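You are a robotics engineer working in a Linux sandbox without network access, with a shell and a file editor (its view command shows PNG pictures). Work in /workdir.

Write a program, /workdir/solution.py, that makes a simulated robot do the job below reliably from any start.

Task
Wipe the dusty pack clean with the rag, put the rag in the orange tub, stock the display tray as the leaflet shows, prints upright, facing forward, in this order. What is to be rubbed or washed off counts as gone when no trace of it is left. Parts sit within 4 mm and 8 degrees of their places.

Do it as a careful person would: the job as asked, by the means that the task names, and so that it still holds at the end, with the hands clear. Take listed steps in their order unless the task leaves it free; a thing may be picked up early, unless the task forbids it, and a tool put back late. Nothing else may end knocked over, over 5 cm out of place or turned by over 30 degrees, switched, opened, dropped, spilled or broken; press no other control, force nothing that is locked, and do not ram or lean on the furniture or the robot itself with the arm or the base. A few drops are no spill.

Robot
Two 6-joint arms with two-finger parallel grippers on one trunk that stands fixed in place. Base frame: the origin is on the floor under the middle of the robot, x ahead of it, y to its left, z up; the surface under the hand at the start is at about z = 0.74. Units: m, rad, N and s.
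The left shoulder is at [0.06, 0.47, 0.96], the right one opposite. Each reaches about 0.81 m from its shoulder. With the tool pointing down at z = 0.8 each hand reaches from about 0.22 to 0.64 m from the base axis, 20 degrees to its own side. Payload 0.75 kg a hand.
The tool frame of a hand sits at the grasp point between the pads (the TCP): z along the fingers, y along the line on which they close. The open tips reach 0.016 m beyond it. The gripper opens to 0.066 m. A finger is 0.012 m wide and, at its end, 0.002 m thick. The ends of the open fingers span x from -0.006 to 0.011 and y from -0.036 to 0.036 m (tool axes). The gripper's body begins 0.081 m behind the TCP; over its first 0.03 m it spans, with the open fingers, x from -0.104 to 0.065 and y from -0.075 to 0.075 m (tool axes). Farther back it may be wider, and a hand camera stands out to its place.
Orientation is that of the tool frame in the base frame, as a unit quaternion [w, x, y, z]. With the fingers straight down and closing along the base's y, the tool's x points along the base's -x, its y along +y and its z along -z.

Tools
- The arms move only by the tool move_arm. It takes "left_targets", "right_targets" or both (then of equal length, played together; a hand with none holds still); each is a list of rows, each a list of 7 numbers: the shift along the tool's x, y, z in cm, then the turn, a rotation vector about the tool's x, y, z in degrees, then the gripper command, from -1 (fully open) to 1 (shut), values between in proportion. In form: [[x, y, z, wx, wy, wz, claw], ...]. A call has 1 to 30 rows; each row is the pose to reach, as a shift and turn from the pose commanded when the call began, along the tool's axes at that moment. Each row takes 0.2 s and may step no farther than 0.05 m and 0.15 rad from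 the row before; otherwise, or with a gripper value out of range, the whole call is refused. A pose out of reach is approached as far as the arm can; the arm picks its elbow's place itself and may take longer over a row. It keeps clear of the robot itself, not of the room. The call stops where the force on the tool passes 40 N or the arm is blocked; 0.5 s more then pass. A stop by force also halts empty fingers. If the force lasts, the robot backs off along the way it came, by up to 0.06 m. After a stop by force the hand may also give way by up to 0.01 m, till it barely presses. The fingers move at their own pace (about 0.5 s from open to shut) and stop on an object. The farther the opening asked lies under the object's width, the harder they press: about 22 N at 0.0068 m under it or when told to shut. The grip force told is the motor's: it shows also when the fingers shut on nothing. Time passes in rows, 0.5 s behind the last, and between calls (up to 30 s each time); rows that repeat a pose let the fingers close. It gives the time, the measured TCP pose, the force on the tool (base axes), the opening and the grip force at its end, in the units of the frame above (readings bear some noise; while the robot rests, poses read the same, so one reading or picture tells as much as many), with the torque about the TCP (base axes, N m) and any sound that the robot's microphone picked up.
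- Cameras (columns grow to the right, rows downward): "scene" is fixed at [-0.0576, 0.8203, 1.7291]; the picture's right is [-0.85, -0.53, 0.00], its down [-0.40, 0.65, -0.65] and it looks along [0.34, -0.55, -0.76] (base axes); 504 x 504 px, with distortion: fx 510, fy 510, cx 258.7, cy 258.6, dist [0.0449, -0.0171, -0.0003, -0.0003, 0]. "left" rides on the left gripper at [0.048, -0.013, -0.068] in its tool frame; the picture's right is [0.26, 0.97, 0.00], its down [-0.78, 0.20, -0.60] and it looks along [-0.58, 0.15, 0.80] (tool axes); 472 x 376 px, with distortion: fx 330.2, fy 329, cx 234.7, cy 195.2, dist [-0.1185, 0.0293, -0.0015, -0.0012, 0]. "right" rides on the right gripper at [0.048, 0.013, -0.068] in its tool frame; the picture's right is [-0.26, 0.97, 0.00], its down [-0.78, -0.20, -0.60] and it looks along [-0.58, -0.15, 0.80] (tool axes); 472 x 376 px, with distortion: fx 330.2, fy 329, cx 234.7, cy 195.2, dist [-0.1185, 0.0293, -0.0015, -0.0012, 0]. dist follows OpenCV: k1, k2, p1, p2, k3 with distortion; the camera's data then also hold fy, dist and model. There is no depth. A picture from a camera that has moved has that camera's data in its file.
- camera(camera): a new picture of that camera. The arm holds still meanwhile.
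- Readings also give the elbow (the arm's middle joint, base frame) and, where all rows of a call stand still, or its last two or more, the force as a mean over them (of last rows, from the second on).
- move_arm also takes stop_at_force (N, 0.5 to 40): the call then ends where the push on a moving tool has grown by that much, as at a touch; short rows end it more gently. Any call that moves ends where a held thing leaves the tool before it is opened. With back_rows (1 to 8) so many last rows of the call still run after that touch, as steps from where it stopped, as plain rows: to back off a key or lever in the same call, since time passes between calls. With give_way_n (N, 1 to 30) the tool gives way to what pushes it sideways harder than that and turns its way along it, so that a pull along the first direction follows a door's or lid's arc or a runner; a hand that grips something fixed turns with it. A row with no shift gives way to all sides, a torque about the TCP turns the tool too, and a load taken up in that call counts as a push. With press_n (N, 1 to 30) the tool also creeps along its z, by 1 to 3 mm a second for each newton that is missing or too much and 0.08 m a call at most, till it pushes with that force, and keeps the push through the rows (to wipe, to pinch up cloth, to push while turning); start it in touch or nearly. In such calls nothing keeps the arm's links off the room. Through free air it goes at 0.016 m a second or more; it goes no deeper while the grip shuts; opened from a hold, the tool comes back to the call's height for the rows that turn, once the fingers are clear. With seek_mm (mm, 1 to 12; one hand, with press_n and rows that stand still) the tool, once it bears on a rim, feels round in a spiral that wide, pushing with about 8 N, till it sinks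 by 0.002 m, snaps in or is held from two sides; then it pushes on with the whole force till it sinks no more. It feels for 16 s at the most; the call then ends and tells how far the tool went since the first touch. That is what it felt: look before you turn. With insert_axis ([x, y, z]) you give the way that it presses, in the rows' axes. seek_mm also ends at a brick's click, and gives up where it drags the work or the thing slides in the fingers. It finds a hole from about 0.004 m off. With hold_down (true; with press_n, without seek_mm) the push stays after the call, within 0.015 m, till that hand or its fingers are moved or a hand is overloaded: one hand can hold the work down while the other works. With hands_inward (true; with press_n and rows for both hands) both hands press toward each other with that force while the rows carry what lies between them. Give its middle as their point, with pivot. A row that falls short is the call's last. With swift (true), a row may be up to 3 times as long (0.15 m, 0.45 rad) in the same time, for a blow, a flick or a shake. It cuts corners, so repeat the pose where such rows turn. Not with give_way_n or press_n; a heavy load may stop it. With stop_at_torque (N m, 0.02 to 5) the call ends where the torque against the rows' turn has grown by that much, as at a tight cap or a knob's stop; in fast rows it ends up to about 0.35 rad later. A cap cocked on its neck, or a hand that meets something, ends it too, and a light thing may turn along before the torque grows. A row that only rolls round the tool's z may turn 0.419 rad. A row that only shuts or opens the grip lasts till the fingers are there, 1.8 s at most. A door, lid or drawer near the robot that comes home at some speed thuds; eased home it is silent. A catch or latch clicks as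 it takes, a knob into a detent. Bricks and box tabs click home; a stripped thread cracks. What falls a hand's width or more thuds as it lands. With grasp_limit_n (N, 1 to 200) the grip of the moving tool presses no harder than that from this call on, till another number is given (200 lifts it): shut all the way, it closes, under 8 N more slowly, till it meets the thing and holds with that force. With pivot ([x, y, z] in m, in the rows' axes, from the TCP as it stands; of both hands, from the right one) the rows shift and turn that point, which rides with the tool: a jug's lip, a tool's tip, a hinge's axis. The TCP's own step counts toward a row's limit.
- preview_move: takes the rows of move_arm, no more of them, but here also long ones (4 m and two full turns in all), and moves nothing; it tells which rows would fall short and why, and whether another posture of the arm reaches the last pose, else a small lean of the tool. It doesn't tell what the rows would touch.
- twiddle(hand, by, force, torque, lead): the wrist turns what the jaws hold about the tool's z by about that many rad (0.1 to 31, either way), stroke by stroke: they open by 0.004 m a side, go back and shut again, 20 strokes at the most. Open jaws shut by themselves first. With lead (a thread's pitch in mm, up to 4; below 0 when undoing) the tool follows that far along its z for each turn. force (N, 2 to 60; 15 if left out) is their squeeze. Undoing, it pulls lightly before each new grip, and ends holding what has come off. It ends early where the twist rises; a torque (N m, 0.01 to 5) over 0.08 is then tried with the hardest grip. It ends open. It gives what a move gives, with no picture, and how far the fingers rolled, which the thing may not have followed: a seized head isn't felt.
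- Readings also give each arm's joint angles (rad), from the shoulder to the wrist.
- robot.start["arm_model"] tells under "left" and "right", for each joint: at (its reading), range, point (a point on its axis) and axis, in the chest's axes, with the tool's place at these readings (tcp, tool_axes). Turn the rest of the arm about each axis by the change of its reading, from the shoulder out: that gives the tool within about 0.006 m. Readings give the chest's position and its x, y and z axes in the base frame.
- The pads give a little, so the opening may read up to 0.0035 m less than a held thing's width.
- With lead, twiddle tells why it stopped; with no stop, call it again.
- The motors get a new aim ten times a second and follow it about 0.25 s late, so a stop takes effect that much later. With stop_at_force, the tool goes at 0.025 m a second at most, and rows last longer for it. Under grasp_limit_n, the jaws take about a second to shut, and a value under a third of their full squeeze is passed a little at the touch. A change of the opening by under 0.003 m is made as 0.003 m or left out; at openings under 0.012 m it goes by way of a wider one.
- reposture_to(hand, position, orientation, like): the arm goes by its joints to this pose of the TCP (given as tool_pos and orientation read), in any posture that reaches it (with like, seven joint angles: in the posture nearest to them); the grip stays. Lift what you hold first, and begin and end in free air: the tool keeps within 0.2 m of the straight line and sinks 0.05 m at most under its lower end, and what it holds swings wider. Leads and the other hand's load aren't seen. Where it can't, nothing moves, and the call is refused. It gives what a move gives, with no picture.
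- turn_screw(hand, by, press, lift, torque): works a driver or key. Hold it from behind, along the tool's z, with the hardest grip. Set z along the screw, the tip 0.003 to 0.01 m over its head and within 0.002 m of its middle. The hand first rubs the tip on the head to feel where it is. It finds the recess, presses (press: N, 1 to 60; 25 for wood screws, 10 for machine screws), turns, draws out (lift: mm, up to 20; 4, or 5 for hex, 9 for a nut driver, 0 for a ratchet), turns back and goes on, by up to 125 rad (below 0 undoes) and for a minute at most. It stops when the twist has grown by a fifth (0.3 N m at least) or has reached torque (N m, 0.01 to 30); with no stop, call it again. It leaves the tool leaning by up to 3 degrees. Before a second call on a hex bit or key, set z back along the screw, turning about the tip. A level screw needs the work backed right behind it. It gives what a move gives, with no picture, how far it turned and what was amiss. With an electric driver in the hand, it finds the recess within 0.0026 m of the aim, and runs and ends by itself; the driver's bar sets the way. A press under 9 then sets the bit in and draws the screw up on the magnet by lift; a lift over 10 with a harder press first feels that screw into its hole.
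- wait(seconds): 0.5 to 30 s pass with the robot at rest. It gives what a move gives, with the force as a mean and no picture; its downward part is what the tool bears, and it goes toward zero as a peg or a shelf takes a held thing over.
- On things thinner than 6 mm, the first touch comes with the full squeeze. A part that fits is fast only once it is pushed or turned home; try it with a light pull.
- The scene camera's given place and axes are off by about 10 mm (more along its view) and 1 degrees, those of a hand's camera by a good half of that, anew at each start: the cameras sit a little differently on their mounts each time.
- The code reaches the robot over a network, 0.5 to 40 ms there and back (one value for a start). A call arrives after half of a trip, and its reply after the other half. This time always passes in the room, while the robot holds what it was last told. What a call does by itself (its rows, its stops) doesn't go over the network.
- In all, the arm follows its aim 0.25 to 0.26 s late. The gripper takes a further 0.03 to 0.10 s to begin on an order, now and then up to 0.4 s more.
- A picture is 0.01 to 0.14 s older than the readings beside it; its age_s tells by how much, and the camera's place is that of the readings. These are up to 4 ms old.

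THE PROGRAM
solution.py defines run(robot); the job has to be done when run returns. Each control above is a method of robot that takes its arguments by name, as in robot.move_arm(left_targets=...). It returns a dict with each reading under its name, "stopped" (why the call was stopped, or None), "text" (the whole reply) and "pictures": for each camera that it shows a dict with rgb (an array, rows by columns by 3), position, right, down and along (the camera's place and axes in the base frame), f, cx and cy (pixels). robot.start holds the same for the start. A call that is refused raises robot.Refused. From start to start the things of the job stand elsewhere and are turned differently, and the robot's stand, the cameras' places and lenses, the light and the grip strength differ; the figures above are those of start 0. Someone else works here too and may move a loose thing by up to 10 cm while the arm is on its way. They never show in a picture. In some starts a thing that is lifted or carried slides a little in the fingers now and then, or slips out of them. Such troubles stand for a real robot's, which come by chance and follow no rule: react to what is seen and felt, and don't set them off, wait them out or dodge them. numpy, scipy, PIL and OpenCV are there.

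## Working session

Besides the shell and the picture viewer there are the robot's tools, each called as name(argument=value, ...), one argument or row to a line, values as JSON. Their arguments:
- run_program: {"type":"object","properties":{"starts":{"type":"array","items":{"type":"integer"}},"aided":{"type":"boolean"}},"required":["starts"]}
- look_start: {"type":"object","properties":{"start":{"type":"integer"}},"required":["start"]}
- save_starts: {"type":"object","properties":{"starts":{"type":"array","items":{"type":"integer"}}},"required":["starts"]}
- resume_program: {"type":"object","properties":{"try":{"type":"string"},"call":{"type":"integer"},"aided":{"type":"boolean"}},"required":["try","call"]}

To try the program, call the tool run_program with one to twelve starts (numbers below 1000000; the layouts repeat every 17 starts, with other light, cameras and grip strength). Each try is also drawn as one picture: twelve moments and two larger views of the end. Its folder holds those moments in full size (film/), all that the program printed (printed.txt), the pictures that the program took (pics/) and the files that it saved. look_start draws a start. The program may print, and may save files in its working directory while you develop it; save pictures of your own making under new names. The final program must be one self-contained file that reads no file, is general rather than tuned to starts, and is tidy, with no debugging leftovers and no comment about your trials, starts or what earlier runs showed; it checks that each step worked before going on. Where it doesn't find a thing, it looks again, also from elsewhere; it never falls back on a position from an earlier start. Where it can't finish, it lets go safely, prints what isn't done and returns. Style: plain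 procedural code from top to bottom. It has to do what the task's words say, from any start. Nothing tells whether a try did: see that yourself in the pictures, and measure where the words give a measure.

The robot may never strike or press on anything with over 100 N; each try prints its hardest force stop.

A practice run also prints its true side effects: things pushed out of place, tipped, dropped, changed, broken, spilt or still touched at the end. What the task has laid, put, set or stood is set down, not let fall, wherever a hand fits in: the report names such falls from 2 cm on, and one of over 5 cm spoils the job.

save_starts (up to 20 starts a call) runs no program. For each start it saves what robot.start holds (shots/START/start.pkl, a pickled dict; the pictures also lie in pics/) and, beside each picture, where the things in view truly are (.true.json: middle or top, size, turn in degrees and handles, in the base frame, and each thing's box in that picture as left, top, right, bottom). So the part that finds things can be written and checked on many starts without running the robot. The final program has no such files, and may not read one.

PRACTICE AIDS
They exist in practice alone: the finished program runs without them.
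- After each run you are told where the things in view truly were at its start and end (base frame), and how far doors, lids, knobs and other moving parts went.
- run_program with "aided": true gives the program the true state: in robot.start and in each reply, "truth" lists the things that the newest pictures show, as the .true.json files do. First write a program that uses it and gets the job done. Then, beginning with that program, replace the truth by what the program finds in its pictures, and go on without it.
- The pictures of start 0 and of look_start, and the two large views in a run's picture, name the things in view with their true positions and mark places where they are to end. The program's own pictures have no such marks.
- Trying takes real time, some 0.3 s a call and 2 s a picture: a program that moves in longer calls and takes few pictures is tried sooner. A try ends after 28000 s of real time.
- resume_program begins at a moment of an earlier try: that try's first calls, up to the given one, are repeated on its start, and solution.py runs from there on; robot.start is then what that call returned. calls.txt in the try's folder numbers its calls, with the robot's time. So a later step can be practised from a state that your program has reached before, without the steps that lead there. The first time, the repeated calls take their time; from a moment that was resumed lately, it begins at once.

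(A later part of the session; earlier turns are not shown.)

```bash
cd /workdir && cat src/s7*.py src/s8*.py src/s9*.py
```

```text
# ---------------------------------------------------------------- the rag

DUSTY = "pack 4"


def green_patch(view, height=0.012):
    """The points at that height over the table that the rag covers in this view, and whether all of it shows."""
    X = np.stack([*np.mgrid[0.15:0.85:0.003, -0.3:0.62:0.003], np.full((234, 307), TABLE + height)], -1)
    uv = pixels(view, apply(inv(where(view.camera)), X))
    blind = ~in_picture(view, uv, 2) | (sample(view.colours["black"], uv) > 0.8)
    green = (sample(view.colours["green"], uv) > 0.5) & ~blind
    count, labels = cv2.connectedComponents(cv2.morphologyEx(np.uint8(green), cv2.MORPH_CLOSE, np.ones((5, 5))))
    sizes = [(labels == k).sum() * 0.003 ** 2 for k in range(count)]
    fitting = [k for k in range(1, count) if 0.001 < sizes[k] < 0.03]
    if not fitting:
        return None, False
    patch = labels == max(fitting, key=sizes.__getitem__)
    return X[patch], (blind & (cv2.dilate(np.uint8(patch), np.ones((5, 5))) > 0)).sum() < 12


def find_rag(hint=None):
    """Gives the rag's middle and the bearing of its long side."""
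    for hint in [hint, *SWEEP["left"]]:
        points = green_patch(snap("scene"))[0] if hint is None else np.array([[*hint[:2], TABLE]])
        for farther in (1.0, 1.15, 1.4):
            if points is not None:
                points, whole = green_patch(look("left", "rag", 0, 80, farther, points.mean(0)))
                if whole or (points is not None and farther > 1.3):
                    long_side = np.linalg.eigh(np.cov(points[:, :2].T))[1][:, -1]
                    return points.mean(0), np.arctan2(long_side[1], long_side[0])
    raise Trouble("the rag is nowhere to be seen")


def take_rag():
    middle, bearing = find_rag()
    turns = (0, 180, 20, -20, 160, 200, 45, -45, 135, 225, 90, 270)
    grasps = [(2 * abs(np.sin(turned * DEG)), rz(turned * DEG) @ grasp((0, 0, 0.004))) for turned in turns]
    spot = on_table(*middle[:2], bearing - np.pi / 2)
    M = spot @ choose("left", "rag", grasps, [spot @ shift(z=0.012), spot @ shift(z=0.16)], 0.05)
    travel("left", shift(z=0.07) @ M, 0.05)
    for height in (0.03, 0.012):
        points = green_patch(snap("left"))[0]
        if points is None or (norm(points[:, :2] - middle[:2], axis=1) < 0.02).sum() < 50:
            raise Trouble("the rag has been moved")
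        glide("left", [shift(z=height) @ M])
    settle("left", shift(z=0.012) @ M, within=0.002, tries=2)
    glide("left", [M], 0.03)
    pinch("left", 200)
    S.rag_held = True
    glide("left", [shift(z=0.17) @ M])
    note("rag lifted")
    if S.opening["left"] < 0.001:
        raise Dropped("left")


def face_of(view, pack):
    """The brightness of a pack's upper front as seen square on, against its mean."""
    z, x = np.mgrid[0.036:-0.008:-0.0005, -0.03:0.03:0.0005]
    X = np.stack([x, np.full(x.shape, -0.007), z], -1)
    face = sample(view.rgb, pixels(view, apply(where(pack, view.camera), X))).mean(2)
    logs = np.log(cv2.GaussianBlur(face, (0, 0), 6) + 10)
    return logs - logs.mean()


def watch_dust():
    """Station the right camera where it sees the dusty pack past the wiping hand."""
    M = where(DUSTY)
    for aside, dip, distance in ((60, 26, 0.32), (65, 20, 0.34), (70, 25, 0.36)):
        if aim_camera("right", apply(M, (0, 0, 0.02)), distance, slant(yaw_of(M) + (90 + aside) * DEG, dip)):
            return
    raise Trouble("the dusty pack cannot be watched")


def see_dust():
    loosen("carton", flat(0.003, 1.2))
    view = snap("right")
    confirm(view, "carton")
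    return face_of(view, DUSTY)


def rubbing(x, z, gap):
    """The tool pose with the fingertips that far off a spot of the pack's bulging front."""
    sunk = 0.25 * max(abs(x) - 0.02, 0) + 0.25 * max(z - 0.03, 0)
    return grasp((x, sunk - 0.009 - gap, z), 0, 65)


def strokes(across):
    xs, zs = np.linspace(-0.03, 0.03, 7), np.linspace(0.042, -0.005, 6)
    if across:
        return [(x, z) for k, z in enumerate(zs) for x in xs[::(-1) ** k * 2]]
    return [(x, z) for k, x in enumerate(xs) for z in zs[[0, 2, 5]][::(-1) ** k]]


def wipe():
    """Rub a little deeper each time, until the pack has had several firm passes and its face changes no more."""
    if not S.rag_held:
        park("right")
        take_rag()
    aside, gap, firm = rubbing(-0.03, 0.04, 0.06), 0.012, 0
    travel("left", shift(z=0.1) @ where(DUSTY) @ aside)
    watch_dust()
    before = see_dust()
    S.dust = before if S.dust is None else S.dust
    glide("left", [where(DUSTY) @ aside], 0.1)
    settle("left", where(DUSTY) @ aside, TIP, 0.0015, 2)
    for passes in range(9):
        stood = where(DUSTY)
        glide("left", [stood @ rubbing(x, z, gap) for x, z in strokes(passes % 2 == 0)] + [stood @ aside])
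        after = see_dust()
        gave = max((inv(stood) @ where(DUSTY))[1, 3], 0)
        change, cleared = (np.percentile(after - earlier, 95) for earlier in (before, S.dust))
        note("wiped", gap, f"{change:.3f} {cleared:.3f}", gave)
        firm += gave > 0.002 or gap < 0.0055 or firm > 0
        if firm >= 4 and change < 0.35 * cleared:
            break
        before, gap = after, max(gap + gave - (0.002 if firm else 0.0035), 0.001)
    else:
        print("The wiping shows no clear end in the pictures.")
    glide("left", [shift(z=0.09) @ where("left")], 0.12)


def rag_in_tub():
    view = look("left", "tub", 0, 85)
    confirm(view, "tub")
    points = green_patch(view, 0.03)[0]
    share = 0 if points is None else (abs(apply(inv(where("tub")), points)[:, :2]).max(1) < 0.08).mean()
    note("rag in tub", str(share))
    return share > 0.97


def put_rag_away():
    """Lay the rag into the tub, drawing it along the diagonal so that it does not heap up against a wall."""
    if not S.rag_held:
        if rag_in_tub():
            return
        take_rag()
    view = snap("scene")
    if not lock_on(view, "tub", ["tub"], 30):
        acquire(view, "tub")
    spots = [where("tub") @ shift(along, along, z) for along, z in ((-0.015, 0.17), (-0.015, 0.09), (0.02, 0.022))]
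    turns = [rz(k * np.pi / 4) @ grasp((0, 0, 0)) for k in range(8)]
    G = choose("left", "rag", [(norm(turn_of(inv(where("left")) @ spots[0] @ G)), G) for G in turns], spots, 0.04)
    travel("left", spots[0] @ G)
    glide("left", [spot @ G for spot in spots[1:]])
    set_grip("left", 0.04)
    S.rag_held = False
    glide("left", [shift(z=0.13) @ spots[-1] @ G], 0.1)
    if not rag_in_tub():
        raise Trouble("the rag is not in the tub")


# ---------------------------------------------------------------- racks

def lane(colour):
    return where("tray") @ shift(LANES[colour], 0, 0.003)


def sits(name, seat, distance, degrees):
    d = nudge_of(inv(seat) @ where(name))
    return bool((abs(d) < spread_of(distance, degrees)).all())


def watch_tray(name, cameras):
    """Fit the thing in the right hand and the tray under it."""
    unsettle(name, "right", 0.0004, 0.8)
    for camera in cameras:
        view = snap(camera)
        if camera == "left" or "rack" in name:
            lock_on(view, name, [name], 30)
        confirm(view, "tray")


def rests(name, parent, seat, spread, cameras):
    """Whether the pictures bear out that a thing just let go rests in its seat."""
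    enter(name, parent, inv(where(parent)) @ seat, spread)
    fits = []
    for camera in cameras:
        view = snap(camera)
        confirm(view, "tray")
        fits.append(agreement(view, [name]))
    note("rests", name, str(fits), show(inv(seat) @ where(name)))
    return sum(count * (share - 0.5) for count, share in fits) > 0


def rack_way(M):
    return [M, shift(z=0.075) @ M]


def pick_rack(name, onward):
    root = root_of(name)
    G = choose("right", name, rack_grasps(), rack_way(where(name)) + rack_way(onward), 0.064)
    travel("right", rack_way(where(name))[1] @ G, 0.064)
    confirm(snap("right"), root)
    if not 0.044 < close_on("right", name, G, 20, shift(z=0.022) @ G, "right") < 0.057:
        raise Trouble(f"the {name} is not in the fingers")
    seize(name, "right", G, 2.5)
    glide("right", rack_way(where("right"))[1:])
    refit(snap("right"), name, pinch_point(name, "right"))


def serves(name, *places):
    """Whether one grasp on a rack serves at all these places."""
    return any(True for _ in ranked("right", rack_grasps(), sum(map(rack_way, places), []), 0.064, [name]))


def turn_rack(name, goal):
    """Set a rack down on a free spot nearby, turned so that it can be carried to the goal from there."""
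    here, around = where(name), obstacles("right", [name], False)[0]
    spots = [(abs(turned) / 900 + np.hypot(x - here[0, 3], y - here[1, 3]), on_table(x, y, yaw_of(here) + turned * DEG))
             for x, y, turned in np.mgrid[0.36:0.6:0.04, -0.64:-0.2:0.04, -150:181:30].reshape(3, -1).T]
    for _, M in sorted(spots, key=lambda spot: spot[0]):
        if gap_round(name, M, around) > 0.02 and serves(name, M, goal) and serves(name, here, M):
            pick_rack(name, M)
            travel("right", tool_for(name, "right", rack_way(M)[1]))
            glide("right", [tool_for(name, "right", M @ shift(z=-0.002))], 0.03)
            let_go(name, "right", None, 0.064, 0.08)
            put(name, *M[:2, 3], yaw_of(M), flat(0.004, 3))
            note("rack turned", show(inv(here) @ M))
            return check(name)
    raise Trouble(f"there is no spot to turn the {name}")


def set_rack(colour):
    name = colour + " rack"
    if S.things[name].parent != "right":
        check(root_of(name))
        if not serves(name, where(name), lane(colour)):
            turn_rack(name, lane(colour))
        pick_rack(name, lane(colour))
    travel("right", tool_for(name, "right", rack_way(lane(colour))[1]))
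    unsettle(name, "right", 0.001, 2)
    confirm(inspect(name, "right", face("left", lane(colour), (0, 0, 0.07))), "tray")
    for height in (0.06, 0.018):
        watch_tray(name, SIDE)
        bring(name, "right", lane(colour) @ shift(z=height), (0, 0, 0))
    glide("right", [tool_for(name, "right", lane(colour) @ shift(z=-0.003))], 0.03)
    watch_tray(name, ["left"])
    note("rack down", show(inv(lane(colour)) @ where(name)))
    if not sits(name, lane(colour), 0.004, 4):
        glide("right", rack_way(where("right"))[1:])
        raise Trouble(f"the {name} does not go down")
    let_go(name, "right", "tray", 0.064, 0.08)
    if not rests(name, "tray", lane(colour), flat(0.0012, 0.7), SIDE):
        raise Lost(name)
    park("left")
    if not sits(name, lane(colour), 0.003, 3):
        raise Trouble(f"the {name} does not sit in its lane")


# ---------------------------------------------------------------- packs

CLEAR_OF_FINS = shift(z=0.06)
CLEAR_OF_PACKS = shift(z=0.068) @ rx(20 * DEG) @ shift(z=0.062)
MEETING = shift(0.36, 0, 0.975) @ rz(-np.pi / 2)
PACK_FORCE, PACK_GAP = 7, 0.026


def sort_packs():
    """The packs for each rack, by the colour of the stripes on their seals.

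    They are taken front first, but the one nearest to the left hand stays to the last."""
    purple = dict.fromkeys(PACKS, 0.0)
    for turned in (0, 25):
        view = look("left", "carton", turned)
        confirm(view, "carton")
        for name in PACKS:
            stripes = np.array([part.mean(0) for part in S.things[name].form.sought])
            uv = pixels(view, apply(where(name, view.camera), stripes))[None]
            purple[name] += (2 * sample(view.colours["purple"], uv) - sample(view.colours["print"], uv)).mean()
    note("purple", str({k[-1]: round(float(v), 2) for k, v in purple.items()}))
    by_colour = sorted(PACKS, key=purple.get)
    return {colour: sorted(names, key=lambda name: (name == PACKS[0], PACKS.index(name) % 4))
            for colour, names in (("purple", by_colour[4:]), ("blue", by_colour[:4]))}


def pack_way(M):
    return [M, M @ CLEAR_OF_FINS, M @ CLEAR_OF_PACKS]


def pick_pack(name, hand, onward):
    """Draw a pack out of its slot, with a grasp that also serves at the onward poses."""
    root = root_of(name)
    G = choose(hand, name, pack_grasps(hand), pack_way(where(name)) + onward, PACK_GAP, PACKS)
    travel(hand, where(name) @ shift(z=0.05) @ G, PACK_GAP)
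    if not any(confirm(view, root) for _, view in zip(range(3), face(OTHER[hand], where(name), (0, 0, 0.07)))):
        raise Moved(root)
    width = close_on(hand, name, G, PACK_FORCE, shift(z=0.036) @ G, OTHER[hand])
    note("pack gripped", width, show(G))
    if not 0.011 < width < 0.023:
        raise Trouble(f"{name} is not in the fingers")
    way = pack_way(where(name))
    seize(name, hand, G, (3, 2, 3))
    glide(hand, [tool_for(name, hand, M) for M in way[1:]], 0.05)


def hand_over(name, seat):
    park("right")
    travel("left", tool_for(name, "left", MEETING))
    unsettle(name, "left", 0.001, (5, 2, 3))
    inspect(name, "left", face("right", where(name), (0, 0, 0), 12))
    note("pack shown", show(inv(MEETING) @ where(name)))
    back, around = shift(z=-0.05), obstacles("right", [name])
    for G in ranked("right", pack_grasps("right"), [where(name), *pack_way(seat)], 0.04, PACKS):
        if burden("right", [where(name) @ G @ back]) < np.inf and room("right", [where(name) @ G], 0.04, around) > 0.008:
            break
    else:
        raise Trouble("the hands have no way to meet")
    travel("right", where(name) @ G @ back, 0.04)
    glide("right", [where(name) @ G], 0.04)
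    settle("right", where(name) @ G, TIP, 0.001, 3)
    width = pinch("right", PACK_FORCE)
    note("taken over", width, show(G))
    if not 0.011 < width < 0.023:
        raise Trouble(f"{name} is not in the right hand's fingers")
    seize(name, "right", G, 3)
    set_grip("left", 0.04)
    glide("left", [where("left") @ shift(z=-0.06)])
    park("left")


def insert_pack(name, rack, k):
    def seat(M=np.eye(4)):
        return where(rack) @ slot(k) @ M

    foot = (0, 0, -0.06)
    travel("right", tool_for(name, "right", seat(CLEAR_OF_PACKS)))
    unsettle(name, "right", 0.001, 3)
    confirm(inspect(name, "right", face("left", where(name), foot)), "tray")
    confirm(snap("right"), "tray")
    glide("right", [tool_for(name, "right", seat(CLEAR_OF_FINS))])
    for _ in range(3):
        bring(name, "right", seat(shift(z=0.04)), foot)
        watch_tray(name, ["left"])
        if abs(apply(inv(seat()) @ where(name), foot)[0]) < 0.0013:
            break
    glide("right", [tool_for(name, "right", seat())], 0.03)
    watch_tray(name, ["left"])
    note("pack down", show(inv(seat()) @ where(name)))
    if not sits(name, seat(), (0.004, 0.007, 0.006), (10, 5, 8)):
        glide("right", [seat(CLEAR_OF_FINS) @ inv(seat()) @ where("right")])
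        raise Trouble(f"{name} does not go down")
    let_go(name, "right", rack, PACK_GAP, 0.06)
    if not rests(name, rack, seat(rx(-1.5 * DEG)), spread_of((0.0015, 0.0007, 0.0007), (1, 0.5, 0.7)), ["left"]):
        raise Lost(name)
    park("left")


def stock_pack(name, colour, k):
    rack = colour + " rack"
    if S.things[name].parent == "carton":
        park("right")
        tools = {other: where(other, "carton") @ CLEAR_OF_FINS @ grasp((-0.016, 0, 0.032), -55, 12)
                 for other in members("carton")}
        if len(tools) == 1:
            put_back("carton")
        elif PACKS[1] not in tools and stretch("left", where("carton"), [tools[name]]) > REACH:
            bring_within_reach("carton", list(tools.values()))
        pick_pack(name, "left", [MEETING])
    if S.things[name].parent == "left":
        hand_over(name, where(rack) @ slot(k))
    if S.things[name].parent == rack:
        pick_pack(name, "right", pack_way(where(rack) @ slot(k)))
    insert_pack(name, rack, k)


# ---------------------------------------------------------------- sign and tickets

def socket(name):
    return where("tray") @ shift(*np.array(SOCKETS[name]) / 1000, 0.0345)


def card_way(M):
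    return [M, M @ shift(z=0.04)]


def pick_card(name):
    root = root_of(name)
    check(root)
    G = choose("right", name, card_grasps(name), card_way(where(name)) + card_way(socket(name)), 0.025)
    travel("right", card_way(where(name))[1] @ G, 0.025)
    if not 0.0008 < close_on("right", name, G, 200, shift(z=0.022) @ G, None if name == "sign" else "right") < 0.005:
        raise Trouble(f"the {name} is not in the fingers")
    seize(name, "right", G, (1, 1.5, 1))
    if name != "sign":
        S.things[name].form = label_shape()
    glide("right", [tool_for(name, "right", card_way(where(name))[1])], 0.04)


def plug_card(name):
    """Hold a card's stem just over its socket and try it gently, allowing for each miss, until it goes in."""
    if S.things[name].parent != "right":
        pick_card(name)
    travel("right", tool_for(name, "right", card_way(socket(name))[1]))
    views = face("left", socket(name), (0, 0, 0.06 if name == "sign" else 0.03))
    confirm(inspect(name, "right", views), "tray")
    confirm(snap("right"), "tray")
    bring(name, "right", socket(name) @ shift(z=0.027), (0, 0, 0), 0.03)
    confirm(inspect(name, "right", views), "tray")
    lead = np.zeros(2)
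    for _ in range(5):
        bring(name, "right", socket(name) @ shift(z=0.0225), (0, 0, 0), 0.03, 0.0006, 5)
        note("at mouth", show(inv(socket(name)) @ where(name)))
        glide("right", [tool_for(name, "right", socket(name) @ shift(*lead, 0.013))], 0.02)
        miss = (inv(socket(name)) @ where(name))[:3, 3]
        note("tried", show(inv(socket(name)) @ where(name)))
        if miss[2] < 0.0172:
            glide("right", [tool_for(name, "right", socket(name) @ shift(z=-0.003))], 0.02)
            break
        lead = np.clip(lead - 0.6 * miss[:2], -0.003, 0.003)
        glide("right", [tool_for(name, "right", socket(name) @ shift(z=0.026))], 0.03)
        watch_tray(name, ["left"])
    watch_tray(name, ["left"])
    note("card down", show(inv(socket(name)) @ where(name)), str(S.reply["right_force"]))
    if not sits(name, socket(name), (0.004, 0.004, 0.004), 6):
        glide("right", [tool_for(name, "right", card_way(socket(name))[1])], 0.04)
        unsettle(name, "right", 0.001, 2)
        raise Trouble(f"the {name} does not go in")
    let_go(name, "right", "tray", 0.025, 0.04)
    if not rests(name, "tray", socket(name), spread_of(0.0007, (2.5, 1.5, 2)), ["left"]):
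        raise Lost(name)
    park("left")


def draw_tray_near():
    """Bring the far end of the tray within the right hand's reach."""
    bring_within_reach("tray", [
        shift(LANES["purple"]) @ slot(3) @ CLEAR_OF_FINS @ grasp((0.016, 0, 0.032), 45, 8),
        shift(0, 0.1123, 0.075) @ grasp((0.03, 0, 0.132), 60)])


# ---------------------------------------------------------------- the job

def recover(trouble):
    lost = [trouble.args[0]] if isinstance(trouble, Lost) else []
    if isinstance(trouble, Dropped):
        hand = trouble.args[0]
        S.rag_held = False
        lost = held(hand)
        for name in lost:
            note("dropped", name, show(where(name)), str([(t['name'], t.get('centre'), t['yaw'], t['tilt']) for t in S.reply.get('truth', []) if 0]))
            hand_to(name, None, np.zeros(6))
            mark(name, False)
    for hand in SIDE:
        if not held(hand):
            withdraw(hand)
    for name in lost:
        spot = np.array([*where(name)[:2, 3], 0.78])
        snap("scene")
        for hand in SIDE:
            for turned in (0, 35):
                if not held(hand):
                    look(hand, name, turned, 60, 1.2, spot)
            park(hand)
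        if name in STANDING:
            put(name, *spot[:2], 0, flat(0.05, 30))
            find(name)
        elif isinstance(trouble, Dropped):
            raise RuntimeError(name)
        else:
            raise RuntimeError("lost " + name)
    if isinstance(trouble, Moved):
        find(trouble.args[0])


def attempt(step, *arguments):
    for _ in range(3):
        try:
            return step(*arguments)
        except Trouble as trouble:
            print(f"{step.__name__}{arguments}: {type(trouble).__name__} {trouble}")
            try:
                recover(trouble)
            except RuntimeError:
                return
    raise RuntimeError(step.__name__)


def run(robot):
    begin(robot)
    survey(robot.start)
    packs = attempt(sort_packs)
    attempt(wipe)
    attempt(put_rag_away)
    park("left")
    park("right")
    attempt(draw_tray_near)
    for colour in LANES:
        attempt(set_rack, colour)
    for colour in LANES:
        for name, k in zip(packs[colour], (3, 2, 1, 0)):
            attempt(stock_pack, name, colour, k)
    attempt(plug_card, "sign")
    attempt(put_back, "tray")
    attempt(plug_card, "purple ticket")
    attempt(plug_card, "blue ticket")
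    park("right")
    park("left")
```

```bash
cd /workdir && cat dev/hook.py dev/x1.py dev/full.py dev/load.py dev/sub.py; cat dev/dv.py | head -120; cat tmp/ov.py tmp/mv.py tmp/ls.py tmp/raw.py
```

```text
# dev: log every picture, dump at exit
_snap=snap
def snap(camera):
    v=_snap(camera)
    if LOG: LOG[-1]['after']=LOG[-1].get('after') or None
    keep(v,sys._getframe(1).f_code.co_name+'<'+sys._getframe(2).f_code.co_name);return v
_lock=lock_on
def lock_on(view,name,mem,least,spans=None):
    r=_lock(view,name,mem,least,spans)
    if LOG and LOG[-1]['picture'] is view.picture:
        LOG[-1].setdefault('locks',[]).append((name,round(r)))
        if r: LOG[-1]['mem']=remember()
    return r
TN={'tray':'display tray','blue rack':0,'purple rack':0,'tub':0,'sign':'red sign','blue ticket':'blue price ticket','purple ticket':'purple price ticket'}
def errors(tag=''):
    r=S.robot.camera(camera='scene');T=truths(r);out=[]
    for n,k in TN.items():
        if (k or n) in TRUE:
            M=where(n);t=TRUE[k or n];c=apply(M,(0,0,{'sign':.075}.get(n,.03)));out.append(f"{n[:8]} {((c[:2]-t.get('centre',t.get('top'))[:2])*1000).round()} {wrap(yaw_of(M)-t['yaw']*DEG)/DEG:.0f}")
    P=np.array([t['centre'] for t in T if 'pack' in t['name']])
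    if len(P): out.append('packs '+str([round(norm(P-where(p)[:3,3],axis=1).min()*1000) for p in PACKS]))
    print(tag,f"t={S.reply['t']:.0f} n={len(LOG)} cpu={time.process_time():.0f}",' | '.join(out))

NOTES=open('notes.txt','w');T0=time.time()
def note(tag,*a):
    print(f"[{S.reply['t']:.0f}s r{time.time()-T0:.0f} n{len(LOG)} c{getattr(S.robot,'n',0)}] {tag}",*[np.round(v*1000,1) if isinstance(v,float) else v for v in a],f"| op {S.opening['left']*1000:.1f} {S.opening['right']*1000:.1f}",file=NOTES,flush=True)
_print=print
def print(*a,**k):
    if 'file' not in k and hasattr(S,'reply'): note('!!',*map(str,a));_print(f'n{len(LOG)}',*a,**k)
    else: _print(*a,**k)
class Counted:
    def __init__(s,r): s.r=r;s.n=0;s.start=r.start;s.Refused=r.Refused
    def __getattr__(s,k):
        f=getattr(s.r,k)
        def g(**kw): s.n+=1;return f(**kw)
        return g
def checkpoint(tag):
    d={k:v for k,v in vars(S).items() if k!='robot'};pickle.dump((d,S.robot.n,S.robot.start),open(f'/workdir/tmp/ck_{tag}.pkl','wb'));print('CHECKPOINT',tag,S.robot.n)
def reload(tag,robot):
    d,n,st=pickle.load(open(f'/workdir/tmp/ck_{tag}.pkl','rb'));S.robot=Counted(robot);S.robot.n=n;S.robot.start=st
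    begin(S.robot);list_things();forms={k:t.form for k,t in S.things.items()};vars(S).update(d)
    for k,t in S.things.items(): t.form=forms[k]

# dev experiment: cards into the empty tray, then let things fall and photograph them
import random
NO=int(os.getcwd().split('start')[-1]) if 'start' in os.getcwd() else 5000
random.seed(NO)
def shoot(name):
    spot=np.array([*where(name)[:2,3],0.78]);hand=S.things[name].parent
    note('release',name,show(where(name)))
    hand_to(name,None,np.zeros(6));set_grip(hand,S.wide[hand]);S.robot.wait(seconds=1.5);mark(name,False)
    S.floor=TABLE+.15
    for h in SIDE: withdraw(h)
    snap('scene');LOG[-1]['fallen']=name
    for h in SIDE:
        if norm(spot[:2]-SHOULDER[h][:2])<.72:
            for turned,dip in ((0,65),(35,50),(-35,55)):
                look(h,name,turned,dip,1.2,spot);LOG[-1]['fallen']=name
            park(h)
    S.floor=TABLE
class Cut(Exception): pass
def cut_after(rows,step,*a):
    """let go that many rows after the grip"""
    global follow
    real=follow;left=[rows]
    def f(hand,path,opening=None):
        if held(hand):
            if len(path)>=left[0]: real(hand,path[:left[0]],opening);raise Cut(held(hand)[0])
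            left[0]-=len(path)
        real(hand,path,opening)
    follow=f
    try: step(*a)
    except Cut as c: follow=real;note('cut',rows);shoot(c.args[0])
    except Trouble as t: follow=real;print('trouble',t);[withdraw(h) for h in SIDE if not held(h)]
    follow=real
def run(robot):
    try:
        begin(Counted(robot));survey(robot.start)
        if NO%2:
            attempt(draw_tray_near)
            for n in CARDS: attempt(plug_card,n)
            park('right')
        else:
            for n in CARDS: cut_after(random.randint(4,12),plug_card,n)
            cut_after(random.randint(8,16),set_rack,'blue')
        for n in ('pack 4','pack 2','pack 7'): cut_after(random.randint(8,22),stock_pack,n,'blue',0)
    except Exception as e:
        import traceback;note('crash',traceback.format_exc());print('CRASH',repr(e),[f.name for f in traceback.extract_tb(e.__traceback__)][1:])
    finally: note('end');dump()

_run=run
NO=int(os.getcwd().split('start')[-1]) if 'start' in os.getcwd() else 5000
class Done(Exception): pass
if NO<1000:
    def wipe(): pass
    def put_rag_away(): pass
elif NO<2000:
    def draw_tray_near():
        note('idle');S.robot.wait(seconds=10);note('idle');S.robot.wait(seconds=10);note('idle')
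        for a,d in ((25,25),(5,30)):
            M=where(DUSTY)
            if aim_camera('right',apply(M,(0,0,.012)),.15,slant(yaw_of(M)+(90+a)*DEG,d)): confirm(snap('right'),'carton')
        raise Done
def final_truth():
    T=[t for c in ('scene',) for t in S.robot.camera(camera=c).get('truth',[])]
    P=lambda t:pose(t.get('centre',t.get('top')))@rz(t['yaw']*DEG)
    tr=[t for t in T if t['name']=='display tray']
    if not tr: return
    I=inv(P(tr[0])@shift(z=-.0272));out=[]
    seats=[shift(x,0,.003)@slot(k) for x in LANES.values() for k in range(4)]+[shift(x,0,.0302) for x in LANES.values()]+[shift(x/1000,y/1000,.0345+(.075 if n=='sign' else .03)) for n,(x,y) in SOCKETS.items()]
    for t in T:
        if any(w in t['name'] for w in('pack','rack','sign','price')):
            M=I@P(t);d=min((M[:3,3]-s[:3,3] for s in seats),key=norm)*1000;out.append(f"{t['name'].split()[-1][:2]}{norm(d):.1f}"+(f"({d[0]:+.0f}{d[1]:+.0f}{d[2]:+.0f}/{yaw_of(M)/DEG:.0f}/{t['tilt']})" if norm(d)>2.5 else '') if norm(d)<30 else t['name'].split()[-1][:2]+'?')
    _print(*out);note('final',*out)
def run(robot):
    try: _run(Counted(robot))
    except Done: pass
    except Exception as e:
        import traceback;note('crash',traceback.format_exc());print('CRASH',repr(e),[f.name for f in traceback.extract_tb(e.__traceback__)][2:])
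    finally: final_truth();note('end',f'cpu {time.process_time():.0f}');dump()
import glob
for _f in sorted(glob.glob('/workdir/src/s[1-9]*.py'))+['/workdir/dev/dv.py']: exec(compile(open(_f).read(),_f,'exec'))
if os.path.exists('/workdir/tmp/a.png'): os.remove('/workdir/tmp/a.png')
def sub(f,a,b,n=1):
    f='/workdir/'+f;s=open(f).read();assert a in s,(f,a);open(f,'w').write(s.replace(a,b) if n==0 else s.replace(a,b,n))
def block(f,start,end,new):
    f='/workdir/'+f;s=open(f).read();a=s.index(start);b=s.index(end,a+1) if end else len(s);open(f,'w').write(s[:a]+new+s[b:])
# dev helpers (exec'd after the src files)
import pickle,sys,os,time
np.set_printoptions(precision=2,suppress=True,linewidth=170)
def overlay(view,names=None,sc=2,rot=True):
    im=cv2.resize(np.ascontiguousarray(view.picture['rgb'][:,:,::-1]),None,fx=sc,fy=sc,interpolation=cv2.INTER_CUBIC)
    for name in (names if names is not None else [n for n in family_of_all() if S.things[n].form.outlined and n!="leaflet"]):
        s=outline(view,name)
        if not len(s[0]): continue
        uv=pixels(view,apply(where(name,view.camera),s[0]));_,off,cl=find_edges(view,name,s,3)
        for a,o,c in zip(uv,off,cl):
            cv2.circle(im,tuple(np.round(((a+.5)*sc-.5)*8).astype(int).tolist()),8,(0,255,0) if c>0 and abs(o)<1.2 else (0,0,255),-1,cv2.LINE_AA,3)
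    return im[::-1,::-1].copy() if rot and view.camera!='scene camera' else im
def sheet(ims,name,cols=3):
    H=max(i.shape[0] for i in ims);W=max(i.shape[1] for i in ims);M=np.zeros(((len(ims)+cols-1)//cols*H,cols*W,3),np.uint8)
    for k,im in enumerate(ims): M[k//cols*H:k//cols*H+im.shape[0],k%cols*W:k%cols*W+im.shape[1]]=im
    cv2.imwrite(name,M)
def label(im,t): cv2.putText(im,str(t),(3,14),0,0.5,(0,255,255),1);return im
def show(M): return np.r_[M[:3,3]*1000,turn_of(M)/DEG].round(1)
LOG=[]
def keep(view,tag=''):
    LOG.append(dict(tag=tag,camera=view.camera,picture=view.picture,q={h:S.q[h].copy() for h in SIDE},opening=dict(S.opening),mem=remember(),reply=S.reply));return view
def dump(): 
    for e in LOG:
        for f in e['mem'][2].values(): f['form']=None
    pickle.dump((S.robot.start,LOG),open('log.pkl','wb'))
def recall(e):
    S.q={h:e['q'][h].copy() for h in SIDE};S.load={h:gravity_torques(h,S.q[h]) for h in SIDE};S.opening=dict(e['opening']);S.x,S.P=e['mem'][0].copy(),e['mem'][1].copy()
    old=S.things;S.things={k:SimpleNamespace(**{**f,'form':old[k].form if k in old else None}) for k,f in e['mem'][2].items()}
    return view_of(e['camera'].split()[0],e['picture'])
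TRUE={}
def truths(r):
    for t in r.get('truth',[]): TRUE[t['name']]=t
    return r.get('truth',[])
def tpose(name): t=TRUE[name];return on_table(*t.get('centre',t.get('top'))[:2],t['yaw']*DEG)
def state(h): return f"t={S.reply['t']:.0f} op={S.opening[h]*1000:.1f} g={S.reply[h+'_grip_force']} F={S.reply[h+'_force']}"
def fitshape(obs,build,par,free,spans,prior=2.0,loose=(.003,1.5)):
    """obs: list of (entry-like recall function giving view, name). per-observation pose is free."""
    from scipy.spatial import cKDTree
    D=[np.zeros(6) for _ in obs];p0=dict(par)
    for span in spans:
        names=free if span<=7 else [];N=6*len(obs)+len(names);H=np.zeros((N,N));g=np.zeros(N);rs=[];cache={}
        for a,(get,name,arg) in enumerate(obs):
            if arg not in cache:
                cache[arg]=(build(par,arg),[build({**par,k:par[k]+.01},arg) for k in names])
            form,alts=cache[arg]
            v=get();t=S.things[name];t.form=form;t.pose=t.pose@nudge(S.x[t.at])@nudge(D[a]);S.x[t.at]=0
            s=outline(v,name);W=1/spread_of(*loose)**2;sl=slice(6*a,6*a+6);H[sl,sl]+=np.diag(W);g[sl]-=W*D[a]
            if len(s[0])<4: continue
            n,off,cl=find_edges(v,name,s,span);M=where(name,v.camera);X=apply(M,s[0])
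            slope=(np.c_[n,-(n*X[:,:2]).sum(1)/X[:,2]]*v.picture['f']/X[:,2:])@M[:3,:3]
            J=np.zeros((len(X),N));J[:,sl]=np.c_[slope,np.cross(s[0],slope)]
            for k,f in enumerate(alts):
                d,i=cKDTree(f.points).query(s[0]);J[:,6*len(obs)+k]=((f.points[i]-s[0])*slope).sum(1)/.01*(d<1e-4)
            no=max(.5,span/4);w=cl/no**2/(1+(off/no)**2);H+=J.T@(J*w[:,None]);g+=J.T@(w*off);rs.append(off[cl>0])
        for k,nm in enumerate(names): H[6*len(obs)+k,6*len(obs)+k]+=1/prior**2;g[6*len(obs)+k]-=(par[nm]-p0[nm])/prior**2
        x=np.linalg.solve(H,g)
        for a in range(len(obs)): D[a]+=x[6*a:6*a+6]
        for k,nm in enumerate(names): par[nm]+=x[6*len(obs)+k]
    print('med',np.median(abs(np.concatenate(rs))).round(2),len(np.concatenate(rs)),{k:round(float(v),2) for k,v in par.items()})
    return D
def posed(obs,D,build,par):
    for (get,name,arg),d in zip(obs,D):
        v=get();t=S.things[name];t.form=build(par,arg);t.pose=t.pose@nudge(S.x[t.at])@nudge(d);S.x[t.at]=0;yield v,name
def ray(v,u,rot=False):
    p=v.picture;u=np.array(u,float)
    if rot: u=v.size-1-u
    K=np.array([[p['f'],0,p['cx']],[0,p['fy'],p['cy']],[0,0,1]]);n=cv2.undistortPoints(u[None,None],K,np.array(p['dist']))[0,0]
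    C=where(v.camera);return C[:3,3],C[:3,:3]@np.r_[n,1]
def at_z(v,u,z,rot=False):
    e,r=ray(v,u,rot);return e+r*(z-e[2])/r[2]
def tri(rays):
    A=sum(np.eye(3)-np.outer(unit(r),unit(r)) for e,r in rays);return np.linalg.solve(A,sum((np.eye(3)-np.outer(unit(r),unit(r)))@e for e,r in rays))
def loadrun(run):
    import glob
    d=sorted(glob.glob(f'/workdir/runs/{run}*'))[0];st,L=pickle.load(open(d+'/log.pkl','rb'));begin(SimpleNamespace(start=st));list_things();return L
exec(open('/workdir/dev/load.py').read())
L=loadrun(sys.argv[1]);cols,sc=int(sys.argv[2]),float(sys.argv[3]);sel=eval(sys.argv[4]) if len(sys.argv)>4 else range(len(L));ims=[]
for i in sel:
    if i>=len(L): continue
    v=recall(L[i]);im=overlay(v,[n for n in family_of_all() if S.things[n].form.outlined and n!='leaflet'],max(sc,1))
    if sc<1: im=cv2.resize(im,None,fx=sc,fy=sc,interpolation=cv2.INTER_AREA)
    ims.append(label(im[:int(376*sc),:int(472*sc)].copy(),f"{i%len(L)} {v.camera[0]} {L[i]['tag'][:22]}"))
sheet(ims,'tmp/a.png',cols)
# overlay of (run,index) pairs: python tmp/mv.py cols scale names run:i run:i ...
exec(open('/workdir/dev/load.py').read())
cols,sc=int(sys.argv[1]),float(sys.argv[2]);ims=[];last=None
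for a in sys.argv[4:]:
    run,ids=a.split(':');L=loadrun(run if '_' in run else '021_start'+run)
    for i in ids.split(','):
        i=int(i);v=recall(L[i]);names=[m for n in sys.argv[3].split(',') for m in members(n) if S.things[m].known] if sys.argv[3]!='-' else [n for n in family_of_all() if S.things[n].form.outlined and n!='leaflet']
        print(run,i,L[i]['tag'],L[i].get('locks'),[(n,agreement(v,[n])[0],round(float(agreement(v,[n])[1]),2)) for n in names if agreement(v,[n])[0]>10 and 'finger' not in n])
        im=overlay(v,names,max(sc,1))
        if sc<1: im=cv2.resize(im,None,fx=sc,fy=sc,interpolation=cv2.INTER_AREA)
        ims.append(label(im[:int(376*sc),:int(472*sc)].copy(),f"{run} {i} {v.camera[0]} {L[i]['tag'][:22]}"))
sheet(ims,'tmp/a.png',cols)
import pickle,sys,glob
st,L=pickle.load(open(sorted(glob.glob(f'/workdir/runs/{sys.argv[1]}*'))[0]+'/log.pkl','rb'))
for i in (eval(sys.argv[2]) if len(sys.argv)>2 else range(len(L))):
    if i<len(L): print(i,f"{L[i]['reply']['t']:.0f}",L[i]['camera'][0],L[i]['tag'],' '.join(f'{n}:{r}' for n,r in L[i].get('locks',[])))
exec(open('/workdir/dev/load.py').read())
L=loadrun(sys.argv[1]);cols,sc=int(sys.argv[2]),float(sys.argv[3]);ims=[]
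for i in eval(sys.argv[4]):
    if i>=len(L): continue
    im=L[i]['picture']['rgb'][:,:,::-1]
    if L[i]['camera'][0]!='s': im=im[::-1,::-1]
    ims.append(label(cv2.resize(np.ascontiguousarray(im),None,fx=sc,fy=sc,interpolation=cv2.INTER_AREA if sc<1 else cv2.INTER_CUBIC),f"{i%len(L)} {L[i]['camera'][0]} {L[i]['tag'][:22]}"))
sheet(ims,'tmp/a.png',cols)
```

```bash
cd /workdir && ls runs | tail -12; for r in runs/022_*; do echo == $r; cut -c1-170 $r/notes.txt | head -40; done | head -150
```

```text
021_start24
021_start26
021_start3
021_start4
022_start3001
022_start3002
022_start3004
022_start3005
022_start3009
022_start3010
022_start3011
022_start3012
== runs/022_start3001
[135s r166 n34 c81] at mouth [-0.   0.5 21.6  0.1 -0.   0.1] | op 66.0 1.8
[136s r168 n34 c82] tried [-1.3  0.1 12.2  0.   0.2 -0.3] | op 66.0 1.8
[137s r171 n35 c84] card down [-0.1 -1.7  1.4 -0.1  0.  -0.5] [-0.5, -0.9, 11.0] | op 66.0 1.8
[140s r175 n36 c87] rests sign [(160, np.float64(0.99375))] [ 0.1 -0.6  1.   0.7 -0.  -0.6] | op 66.0 24.9
[191s r243 n41 c114] at mouth [-0.2 -1.5 22.  -0.2  0.1 -0.1] | op 66.0 1.8
[192s r244 n41 c115] tried [-0.3 -4.2 18.6 -0.8  0.3 -0.1] | op 66.0 1.8
[198s r254 n42 c123] at mouth [-0.6 -0.1 23.2 -0.1  0.4 -0.1] | op 66.0 1.8
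[199s r256 n42 c124] tried [-2.4  1.5 17.2 -0.3  0.6 -0.2] | op 66.0 1.8
[204s r266 n43 c132] at mouth [-0.4  1.1 23.4  0.1  0.1 -0.2] | op 66.0 1.8
[205s r268 n43 c133] tried [ 0.5  2.3 12.7  0.1  0.2 -0.2] | op 66.0 1.8
[207s r271 n44 c135] card down [-0.1  1.6 -0.7  0.1  0.  -0.1] [-0.9, -1.6, 4.2] | op 66.0 1.8
[210s r276 n45 c138] rests purple ticket [(72, np.float64(1.0))] [-0.1  0.8 -0.3 -2.6 -0.1 -0. ] | op 66.0 24.9
[260s r334 n50 c164] at mouth [-1.4  0.8 22.6  0.   0.1 -0.1] | op 66.0 1.8
[261s r335 n50 c165] tried [-1.1  0.8 12.   0.4 -0.  -0. ] | op 66.0 1.8
[263s r338 n51 c167] card down [-0.5  0.1  0.1 -0.2  0.1  0.6] [-0.1, 0.3, 7.8] | op 66.0 1.8
[266s r342 n52 c170] rests blue ticket [(72, np.float64(1.0))] [-0.2  0.2  0.1 -3.  -0.1  0.4] | op 66.0 24.9
[298s r372 n54 c183] pack gripped 18.3 [-22.3   0.   47.1   0.  145.    0. ] | op 18.3 66.0
[301s r376 n54 c184] cut 12 | op 18.3 66.0
[301s r376 n54 c184] release pack 4 [477.   75.4 896.8  -3.5   3.1 -89.6] | op 18.3 66.0
[360s r434 n63 c212] pack gripped 18.0 [-22.3  -2.1  47.    3.2 144.7  10.1] | op 18.0 66.0
[369s r446 n63 c215] cut 19 | op 17.8 66.0
[369s r446 n63 c215] release pack 2 [491.4 135.7 983.8   3.1  -4.1 -93. ] | op 17.8 66.0
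[409s r483 n69 c238] pack gripped 12.1 [ -31.8   -0.6   36.4 -148.3    6.2  -89.1] | op 12.1 66.0
[413s r488 n69 c239] cut 15 | op 11.0 66.0
[413s r488 n69 c239] release pack 7 [583.3  74.1 904.5  -0.9   1.  -89.9] | op 11.0 66.0
[440s r511 n73 c251] end | op 66.0 66.0
== runs/022_start3002
[94s r105 n25 c56] cut 7 | op 65.9 1.8
[94s r105 n25 c56] release sign [ 286.3 -530.3  828.6   -0.5   -0.5  -77.3] | op 65.9 1.8
[137s r152 n31 c81] cut 10 | op 65.9 1.8
[137s r152 n31 c81] release purple ticket [ 303.4 -292.7  811.4    0.9   -0.6  -82.9] | op 65.9 1.8
[176s r194 n37 c102] cut 4 | op 65.9 1.8
[176s r194 n37 c102] release blue ticket [ 274.1 -430.8  787.3    0.8   -0.5  -79.1] | op 65.9 1.8
[223s r245 n45 c128] cut 8 | op 65.9 50.2
[223s r245 n45 c128] release blue rack [ 451.7 -357.7  817.2    0.4   -1.1  -90.5] | op 65.9 50.2
[262s r288 n51 c151] pack gripped 17.9 [-22.3   0.   47.1   0.  145.    0. ] | op 17.9 64.3
[264s r292 n51 c153] !! trouble left | op 0.0 64.3
[280s r307 n53 c162] cut 14 | op 25.9 64.3
[280s r307 n53 c162] release pack 4 [529.7 199.3 812.6 -12.   11.2 -80.8] | op 25.9 64.3
[324s r345 n59 c186] pack gripped 18.7 [ -29.8   -1.2   40.8 -159.4    4.6  -66. ] | op 18.7 64.3
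[333s r357 n59 c189] cut 19 | op 18.2 64.3
[333s r357 n59 c189] release pack 7 [508.2  65.7 994.9   2.9  -4.8 -87.3] | op 18.2 64.3
[375s r397 n66 c208] end | op 65.9 64.3
== runs/022_start3004
[87s r100 n25 c55] cut 11 | op 66.1 2.0
[87s r100 n25 c55] release sign [ 406.7 -422.9  830.6   -1.6   -3.7  -77.4] | op 66.1 2.0
[122s r138 n31 c80] !! trouble right | op 66.1 0.0
[130s r146 n32 c84] cut 7 | op 66.1 24.9
[130s r146 n32 c84] release purple ticket [ 302.5 -259.7  900.6    0.6   -0.5 -102.4] | op 66.1 24.9
[171s r189 n40 c107] cut 9 | op 66.1 52.1
[171s r189 n40 c107] release blue rack [ 482.8 -295.9  857.2   -2.3   -0.    90. ] | op 66.1 52.1
[210s r231 n46 c131] pack gripped 18.5 [-22.3   0.   47.1   0.  145.    0. ] | op 18.5 64.1
[220s r246 n46 c134] cut 21 | op 18.5 64.1
[220s r246 n46 c134] release pack 4 [407.2  52.9 954.8   1.7  -0.6 -91.7] | op 18.5 64.1
[276s r300 n55 c163] pack gripped 17.9 [-22.3   0.   47.1   0.  145.    0. ] | op 17.9 64.1
[286s r312 n55 c166] cut 19 | op 17.9 64.1
[286s r312 n55 c166] release pack 2 [506.1 206.6 978.9   3.8  -4.  -96.1] | op 17.9 64.1
[325s r348 n61 c189] pack gripped 18.2 [ -31.1   -0.9   38.2 -153.3    5.6  -79.8] | op 18.2 64.1
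[334s r361 n61 c192] cut 18 | op 18.2 64.1
[334s r361 n61 c192] release pack 7 [546.6 105.5 938.7   3.1  -3.1 -92.8] | op 18.2 64.1
[358s r384 n65 c204] end | op 66.1 64.1
== runs/022_start3005
[112s r134 n28 c74] at mouth [-0.1  0.8 24.6  0.2  0.1  0.2] | op 66.0 1.9
[113s r136 n28 c75] tried [-0.9  0.3 15.6  0.1  0.3 -0.2] | op 66.0 1.9
[114s r139 n29 c77] card down [-0.4  1.2 -0.1  0.2  0.1 -0.2] [0.5, -0.8, 2.2] | op 66.0 1.9
[117s r142 n30 c80] rests sign [(171, np.float64(0.9824561403508771))] [-0.1  0.3 -0.2 -0.1 -0.4 -0.4] | op 66.0 24.9
[160s r200 n35 c109] at mouth [-1.2  0.6 23.8  0.3  0.3 -0. ] | op 66.0 1.9
[162s r202 n35 c110] tried [-1.9  1.1 15.8  0.4  0.4 -0. ] | op 66.0 1.9
[163s r205 n36 c112] card down [-0.4  0.4  0.   0.4  0.2  0.3] [-1.2, -0.2, 4.2] | op 66.0 1.9
[166s r209 n37 c115] rests purple ticket [(72, np.float64(0.9583333333333334))] [-0.1  0.3 -0.1  1.7 -0.1 -0.2] | op 66.0 24.9
[211s r268 n42 c144] at mouth [-0.4  0.6 23.1  0.2  0.2  0.1] | op 66.0 1.9
[212s r270 n42 c145] tried [-0.5  1.3 14.3  0.1  0.1 -0.1] | op 66.0 1.9
[214s r273 n43 c147] card down [-0.4  0.3 -0.1  0.   0.2 -0.1] [-0.4, -1.7, 10.3] | op 66.0 1.9
[217s r279 n44 c150] rests blue ticket [(72, np.float64(0.9861111111111112))] [-0.5  0.3 -0.3 -0.4 -0.1 -0.3] | op 66.0 24.9
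[246s r308 n46 c162] pack gripped 17.1 [-28.   -0.   43.1 171.7   0.   54.1] | op 17.1 65.5
[256s r319 n46 c165] cut 19 | op 16.9 65.5
[256s r319 n46 c165] release pack 4 [478.7  93.3 942.7   2.9  -1.9 -92. ] | op 16.9 65.5
[315s r373 n55 c193] pack gripped 20.6 [ -28.    -2.9   42.7 -157.9    6.6  -49.8] | op 20.6 65.5
[317s r378 n55 c194] cut 8 | op 18.7 65.5
[317s r378 n55 c194] release pack 2 [605.7 248.9 874.7  -8.    8.5 -92.8] | op 18.7 65.5
[364s r425 n61 c218] pack gripped 17.7 [ -31.1   -2.4   37.9 -141.8   14.3  -73.8] | op 17.7 65.5
[364s r425 n61 c218] !! trouble the left arm cannot reach that far | op 17.7 65.5
[368s r432 n61 c219] end | op 17.8 65.5
== runs/022_start3009
[114s r143 n29 c74] at mouth [ 1.7  0.6 21.5 -0.  -0.1 -0.2] | op 65.9 2.0
[115s r145 n29 c75] tried [ 0.6  1.6 14.7  0.1  0.1 -0.1] | op 65.9 2.0
[116s r148 n30 c77] card down [ 0.7  1.7 -0.5  0.5 -0.1  0. ] [0.5, 0.2, 2.1] | op 65.9 2.0
[119s r152 n31 c80] rests sign [(171, np.float64(0.9766081871345029))] [ 0.3  0.5 -0.3 -0.1 -0.3  0.1] | op 65.9 25.0
[162s r209 n36 c106] at mouth [-0.1  0.2 22.7  0.1  0.2 -0.1] | op 65.9 2.0
[163s r210 n36 c107] tried [-1.1  1.1 14.8  0.2  0.5  0. ] | op 65.9 2.0
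[164s r213 n37 c109] card down [-0.6  0.6  0.   0.3  0.4  0.2] [-1.0, 0.7, 7.2] | op 65.9 2.0
[168s r217 n38 c112] rests purple ticket [(72, np.float64(1.0))] [-0.5  0.3 -0.  -0.3 -0.2 -0.1] | op 65.9 25.0
[213s r273 n43 c136] at mouth [-0.2  0.2 22.   0.1 -0.1 -0.1] | op 65.9 2.0
[214s r275 n43 c137] tried [-0.   0.3 13.   0.2 -0.2 -0. ] | op 65.9 2.0
[215s r278 n44 c139] card down [-0.2  1.  -0.1 -0.  -0.3  0.3] [0.0, -0.6, 8.4] | op 65.9 2.0
[219s r282 n45 c142] rests blue ticket [(72, np.float64(1.0))] [-0.1  0.3  0.1 -0.9 -0.   0.5] | op 65.9 25.0
[248s r307 n47 c154] pack gripped 18.3 [-22.3   0.   47.1   0.  145.    0. ] | op 18.3 65.9
[251s r312 n47 c155] cut 15 | op 18.3 65.9
[251s r312 n47 c155] release pack 4 [475.7 133.9 928.3   3.9  -3.7 -86.9] | op 18.3 65.9
[294s r351 n53 c176] pack gripped 17.9 [-22.3   0.   47.1   0.  145.    0. ] | op 17.9 65.9
[303s r364 n53 c179] cut 17 | op 17.9 65.9
[303s r364 n53 c179] release pack 2 [515.5 237.5 975.1   4.2  -5.  -90.5] | op 17.9 65.9
[340s r401 n59 c201] pack gripped 17.9 [ -29.8   -1.2   40.8 -159.4    4.6  -66. ] | op 17.9 65.9
[344s r406 n59 c202] cut 13 | op 17.9 65.9
[344s r406 n59 c202] release pack 7 [582.9 139.3 904.7  -1.    1.  -87.3] | op 17.9 65.9
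[370s r428 n63 c214] end | op 65.9 65.9
== runs/022_start3010
[102s r119 n31 c67] cut 12 | op 65.9 2.1
[102s r119 n31 c67] release sign [ 331.8 -440.3  839.7   -0.6   -2.2  -87.2] | op 65.9 2.1
[137s r156 n37 c88] cut 9 | op 65.9 2.1
[137s r156 n37 c88] release purple ticket [ 282.6 -243.1  830.5    0.5   -0.7  -90.5] | op 65.9 2.1
[180s r204 n43 c113] cut 9 | op 65.9 2.1
[180s r204 n43 c113] release blue ticket [ 284.6 -322.7  827.5    1.1   -1.   -89.6] | op 65.9 2.1
[224s r251 n51 c140] cut 16 | op 65.9 50.3
[224s r251 n51 c140] release blue rack [ 451.6 -273.6  859.9    2.5   -3.9   45.7] | op 65.9 50.3
[260s r288 n57 c162] pack gripped 18.2 [-22.3   0.   47.1   0.  145.    0. ] | op 18.2 64.4
[269s r298 n57 c165] cut 17 | op 18.2 64.4
[269s r298 n57 c165] release pack 4 [474.6 111.5 934.3   3.2  -2.9 -83.3] | op 18.2 64.4
[327s r349 n66 c194] pack gripped 17.9 [-22.3   0.   47.1   0.  145.    0. ] | op 17.9 64.4
[329s r352 n66 c195] cut 8 | op 17.9 64.4
[329s r352 n66 c195] release pack 2 [553.1 243.7 866.2 -10.3   9.  -81.9] | op 17.9 64.4
[373s r396 n72 c219] pack gripped 18.6 [-24.8  -1.9  45.7   3.9 134.7   9.4] | op 18.6 64.4
[376s r400 n72 c220] cut 10 | op 18.1 64.4
[376s r400 n72 c220] release pack 7 [599.9 147.4 888.8  -5.    4.3 -82. ] | op 18.1 64.4
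[403s r422 n76 c232] end | op 65.9 64.4
== runs/022_start3011
[109s r132 n28 c67] at mouth [ 0.   0.1 22.9  0.1 -0.1  0.5] | op 66.1 1.8
[110s r134 n28 c68] tried [ 0.6  0.8 13.6  0.1 -0.1  0.3] | op 66.1 1.8
[112s r137 n29 c70] card down [-0.4  1.6 -0.1  0.3  0.1 -0.3] [0.1, -0.2, 3.2] | op 66.1 1.8
[114s r140 n30 c73] rests sign [(171, np.float64(0.9707602339181286))] [ 0.1  0.4  0.  -0.1 -0.1 -0. ] | op 66.1 24.8
[155s r194 n35 c97] at mouth [-0.8 -1.3 21.   0.   0.   0.2] | op 66.1 1.8
[156s r196 n35 c98] tried [-2.7 -0.8 19.5  0.   0.5  0.4] | op 66.1 1.8
[161s r205 n36 c106] at mouth [-0.6 -1.  23.4 -0.2  0.1 -0.2] | op 66.1 1.8
[162s r207 n36 c107] tried [ 0.6  0.4 14.1 -0.4  0.3 -0.2] | op 66.1 1.8
[164s r210 n37 c109] card down [-0.4  1.1 -0.8  0.   0.4 -0.3] [-0.6, -0.1, 4.4] | op 66.1 1.8
[167s r213 n38 c112] rests purple ticket [(72, np.float64(1.0))] [-0.5 -0.2 -0.4 -0.6  0.  -0.1] | op 66.1 24.8
[207s r267 n43 c135] at mouth [-0.3 -0.1 22.2 -0.2  0.  -0.2] | op 66.1 1.8
[208s r269 n43 c136] tried [-1.1  0.6 14.  -0.1  0.3 -0.1] | op 66.1 1.8
[210s r272 n44 c138] card down [-0.4  0.7 -0.5 -0.3  0.3  0. ] [0.2, -1.2, 7.4] | op 66.1 1.8
[212s r276 n45 c141] rests blue ticket [(72, np.float64(1.0))] [-0.3  0.  -0.2  0.1 -0.1  0.2] | op 66.1 24.8
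[241s r304 n47 c153] pack gripped 18.4 [-22.3   0.   47.1   0.  145.    0. ] | op 18.4 65.7
[244s r308 n47 c154] cut 11 | op 18.4 65.7
[244s r308 n47 c154] release pack 4 [467.1 173.3 896.7  -3.7   3.7 -91. ] | op 18.4 65.7
[285s r343 n53 c174] pack gripped 17.6 [-22.3   0.   47.1   0.  145.    0. ] | op 17.6 65.7
[295s r355 n53 c177] cut 17 | op 17.6 65.7
[295s r355 n53 c177] release pack 2 [515.  268.9 975.2   4.   -5.9 -95. ] | op 17.6 65.7
[332s r397 n59 c199] pack gripped 18.4 [ -28.    -1.5   43.  -164.4    3.6  -51.8] | op 18.4 65.7
[341s r411 n59 c202] cut 18 | op 18.0 65.7
[341s r411 n59 c202] release pack 7 [527.7 148.5 982.8   3.9  -4.8 -94.8] | op 18.0 65.7
```

```bash
cd /workdir && cat runs/022_start3002/calls.txt | sed -n 149,156p | cut -c1-260; cat runs/022_start3004/calls.txt | sed -n 74,82p | cut -c1-260; python tmp/ls.py 022_start3004 "range(29,41)"; python tmp/raw.py 022_start3004 4 0.8 "range(29,41)"
```

```text
149 259.3 s move_arm
150 260.0 s move_arm
151 261.5 s move_arm
152 263.8 s move_arm
153 264.5 s reposture_to
154 268.9 s move_arm
155 269.6 s move_arm
156 271.9 s move_arm
74 115.1 s move_arm
75 116.3 s move_arm
76 117.0 s move_arm
77 118.1 s move_arm
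78 119.6 s move_arm
79 121.6 s move_arm
80 122.3 s reposture_to
81 123.0 s move_arm
82 128.0 s move_arm
29 110 r look<check block:116 tray:168 blue rack:169 purple rack:38 tub:0 carton:0
30 114 r close_on<pick_card block:57
31 128 l look<check block:55 tray:50 blue rack:66 purple rack:0 tub:0 carton:0
32 141 s shoot<cut_after 
33 145 r look<shoot 
34 148 r look<shoot 
35 154 r look<shoot 
36 161 r look<check blue rack:165 tray:84 purple rack:105 block:0 tub:0 carton:0
37 164 r pick_rack<set_rack blue rack:82
38 166 r close_on<pick_rack blue rack:65
39 170 r pick_rack<set_rack blue rack:42
40 180 s shoot<cut_after 
```

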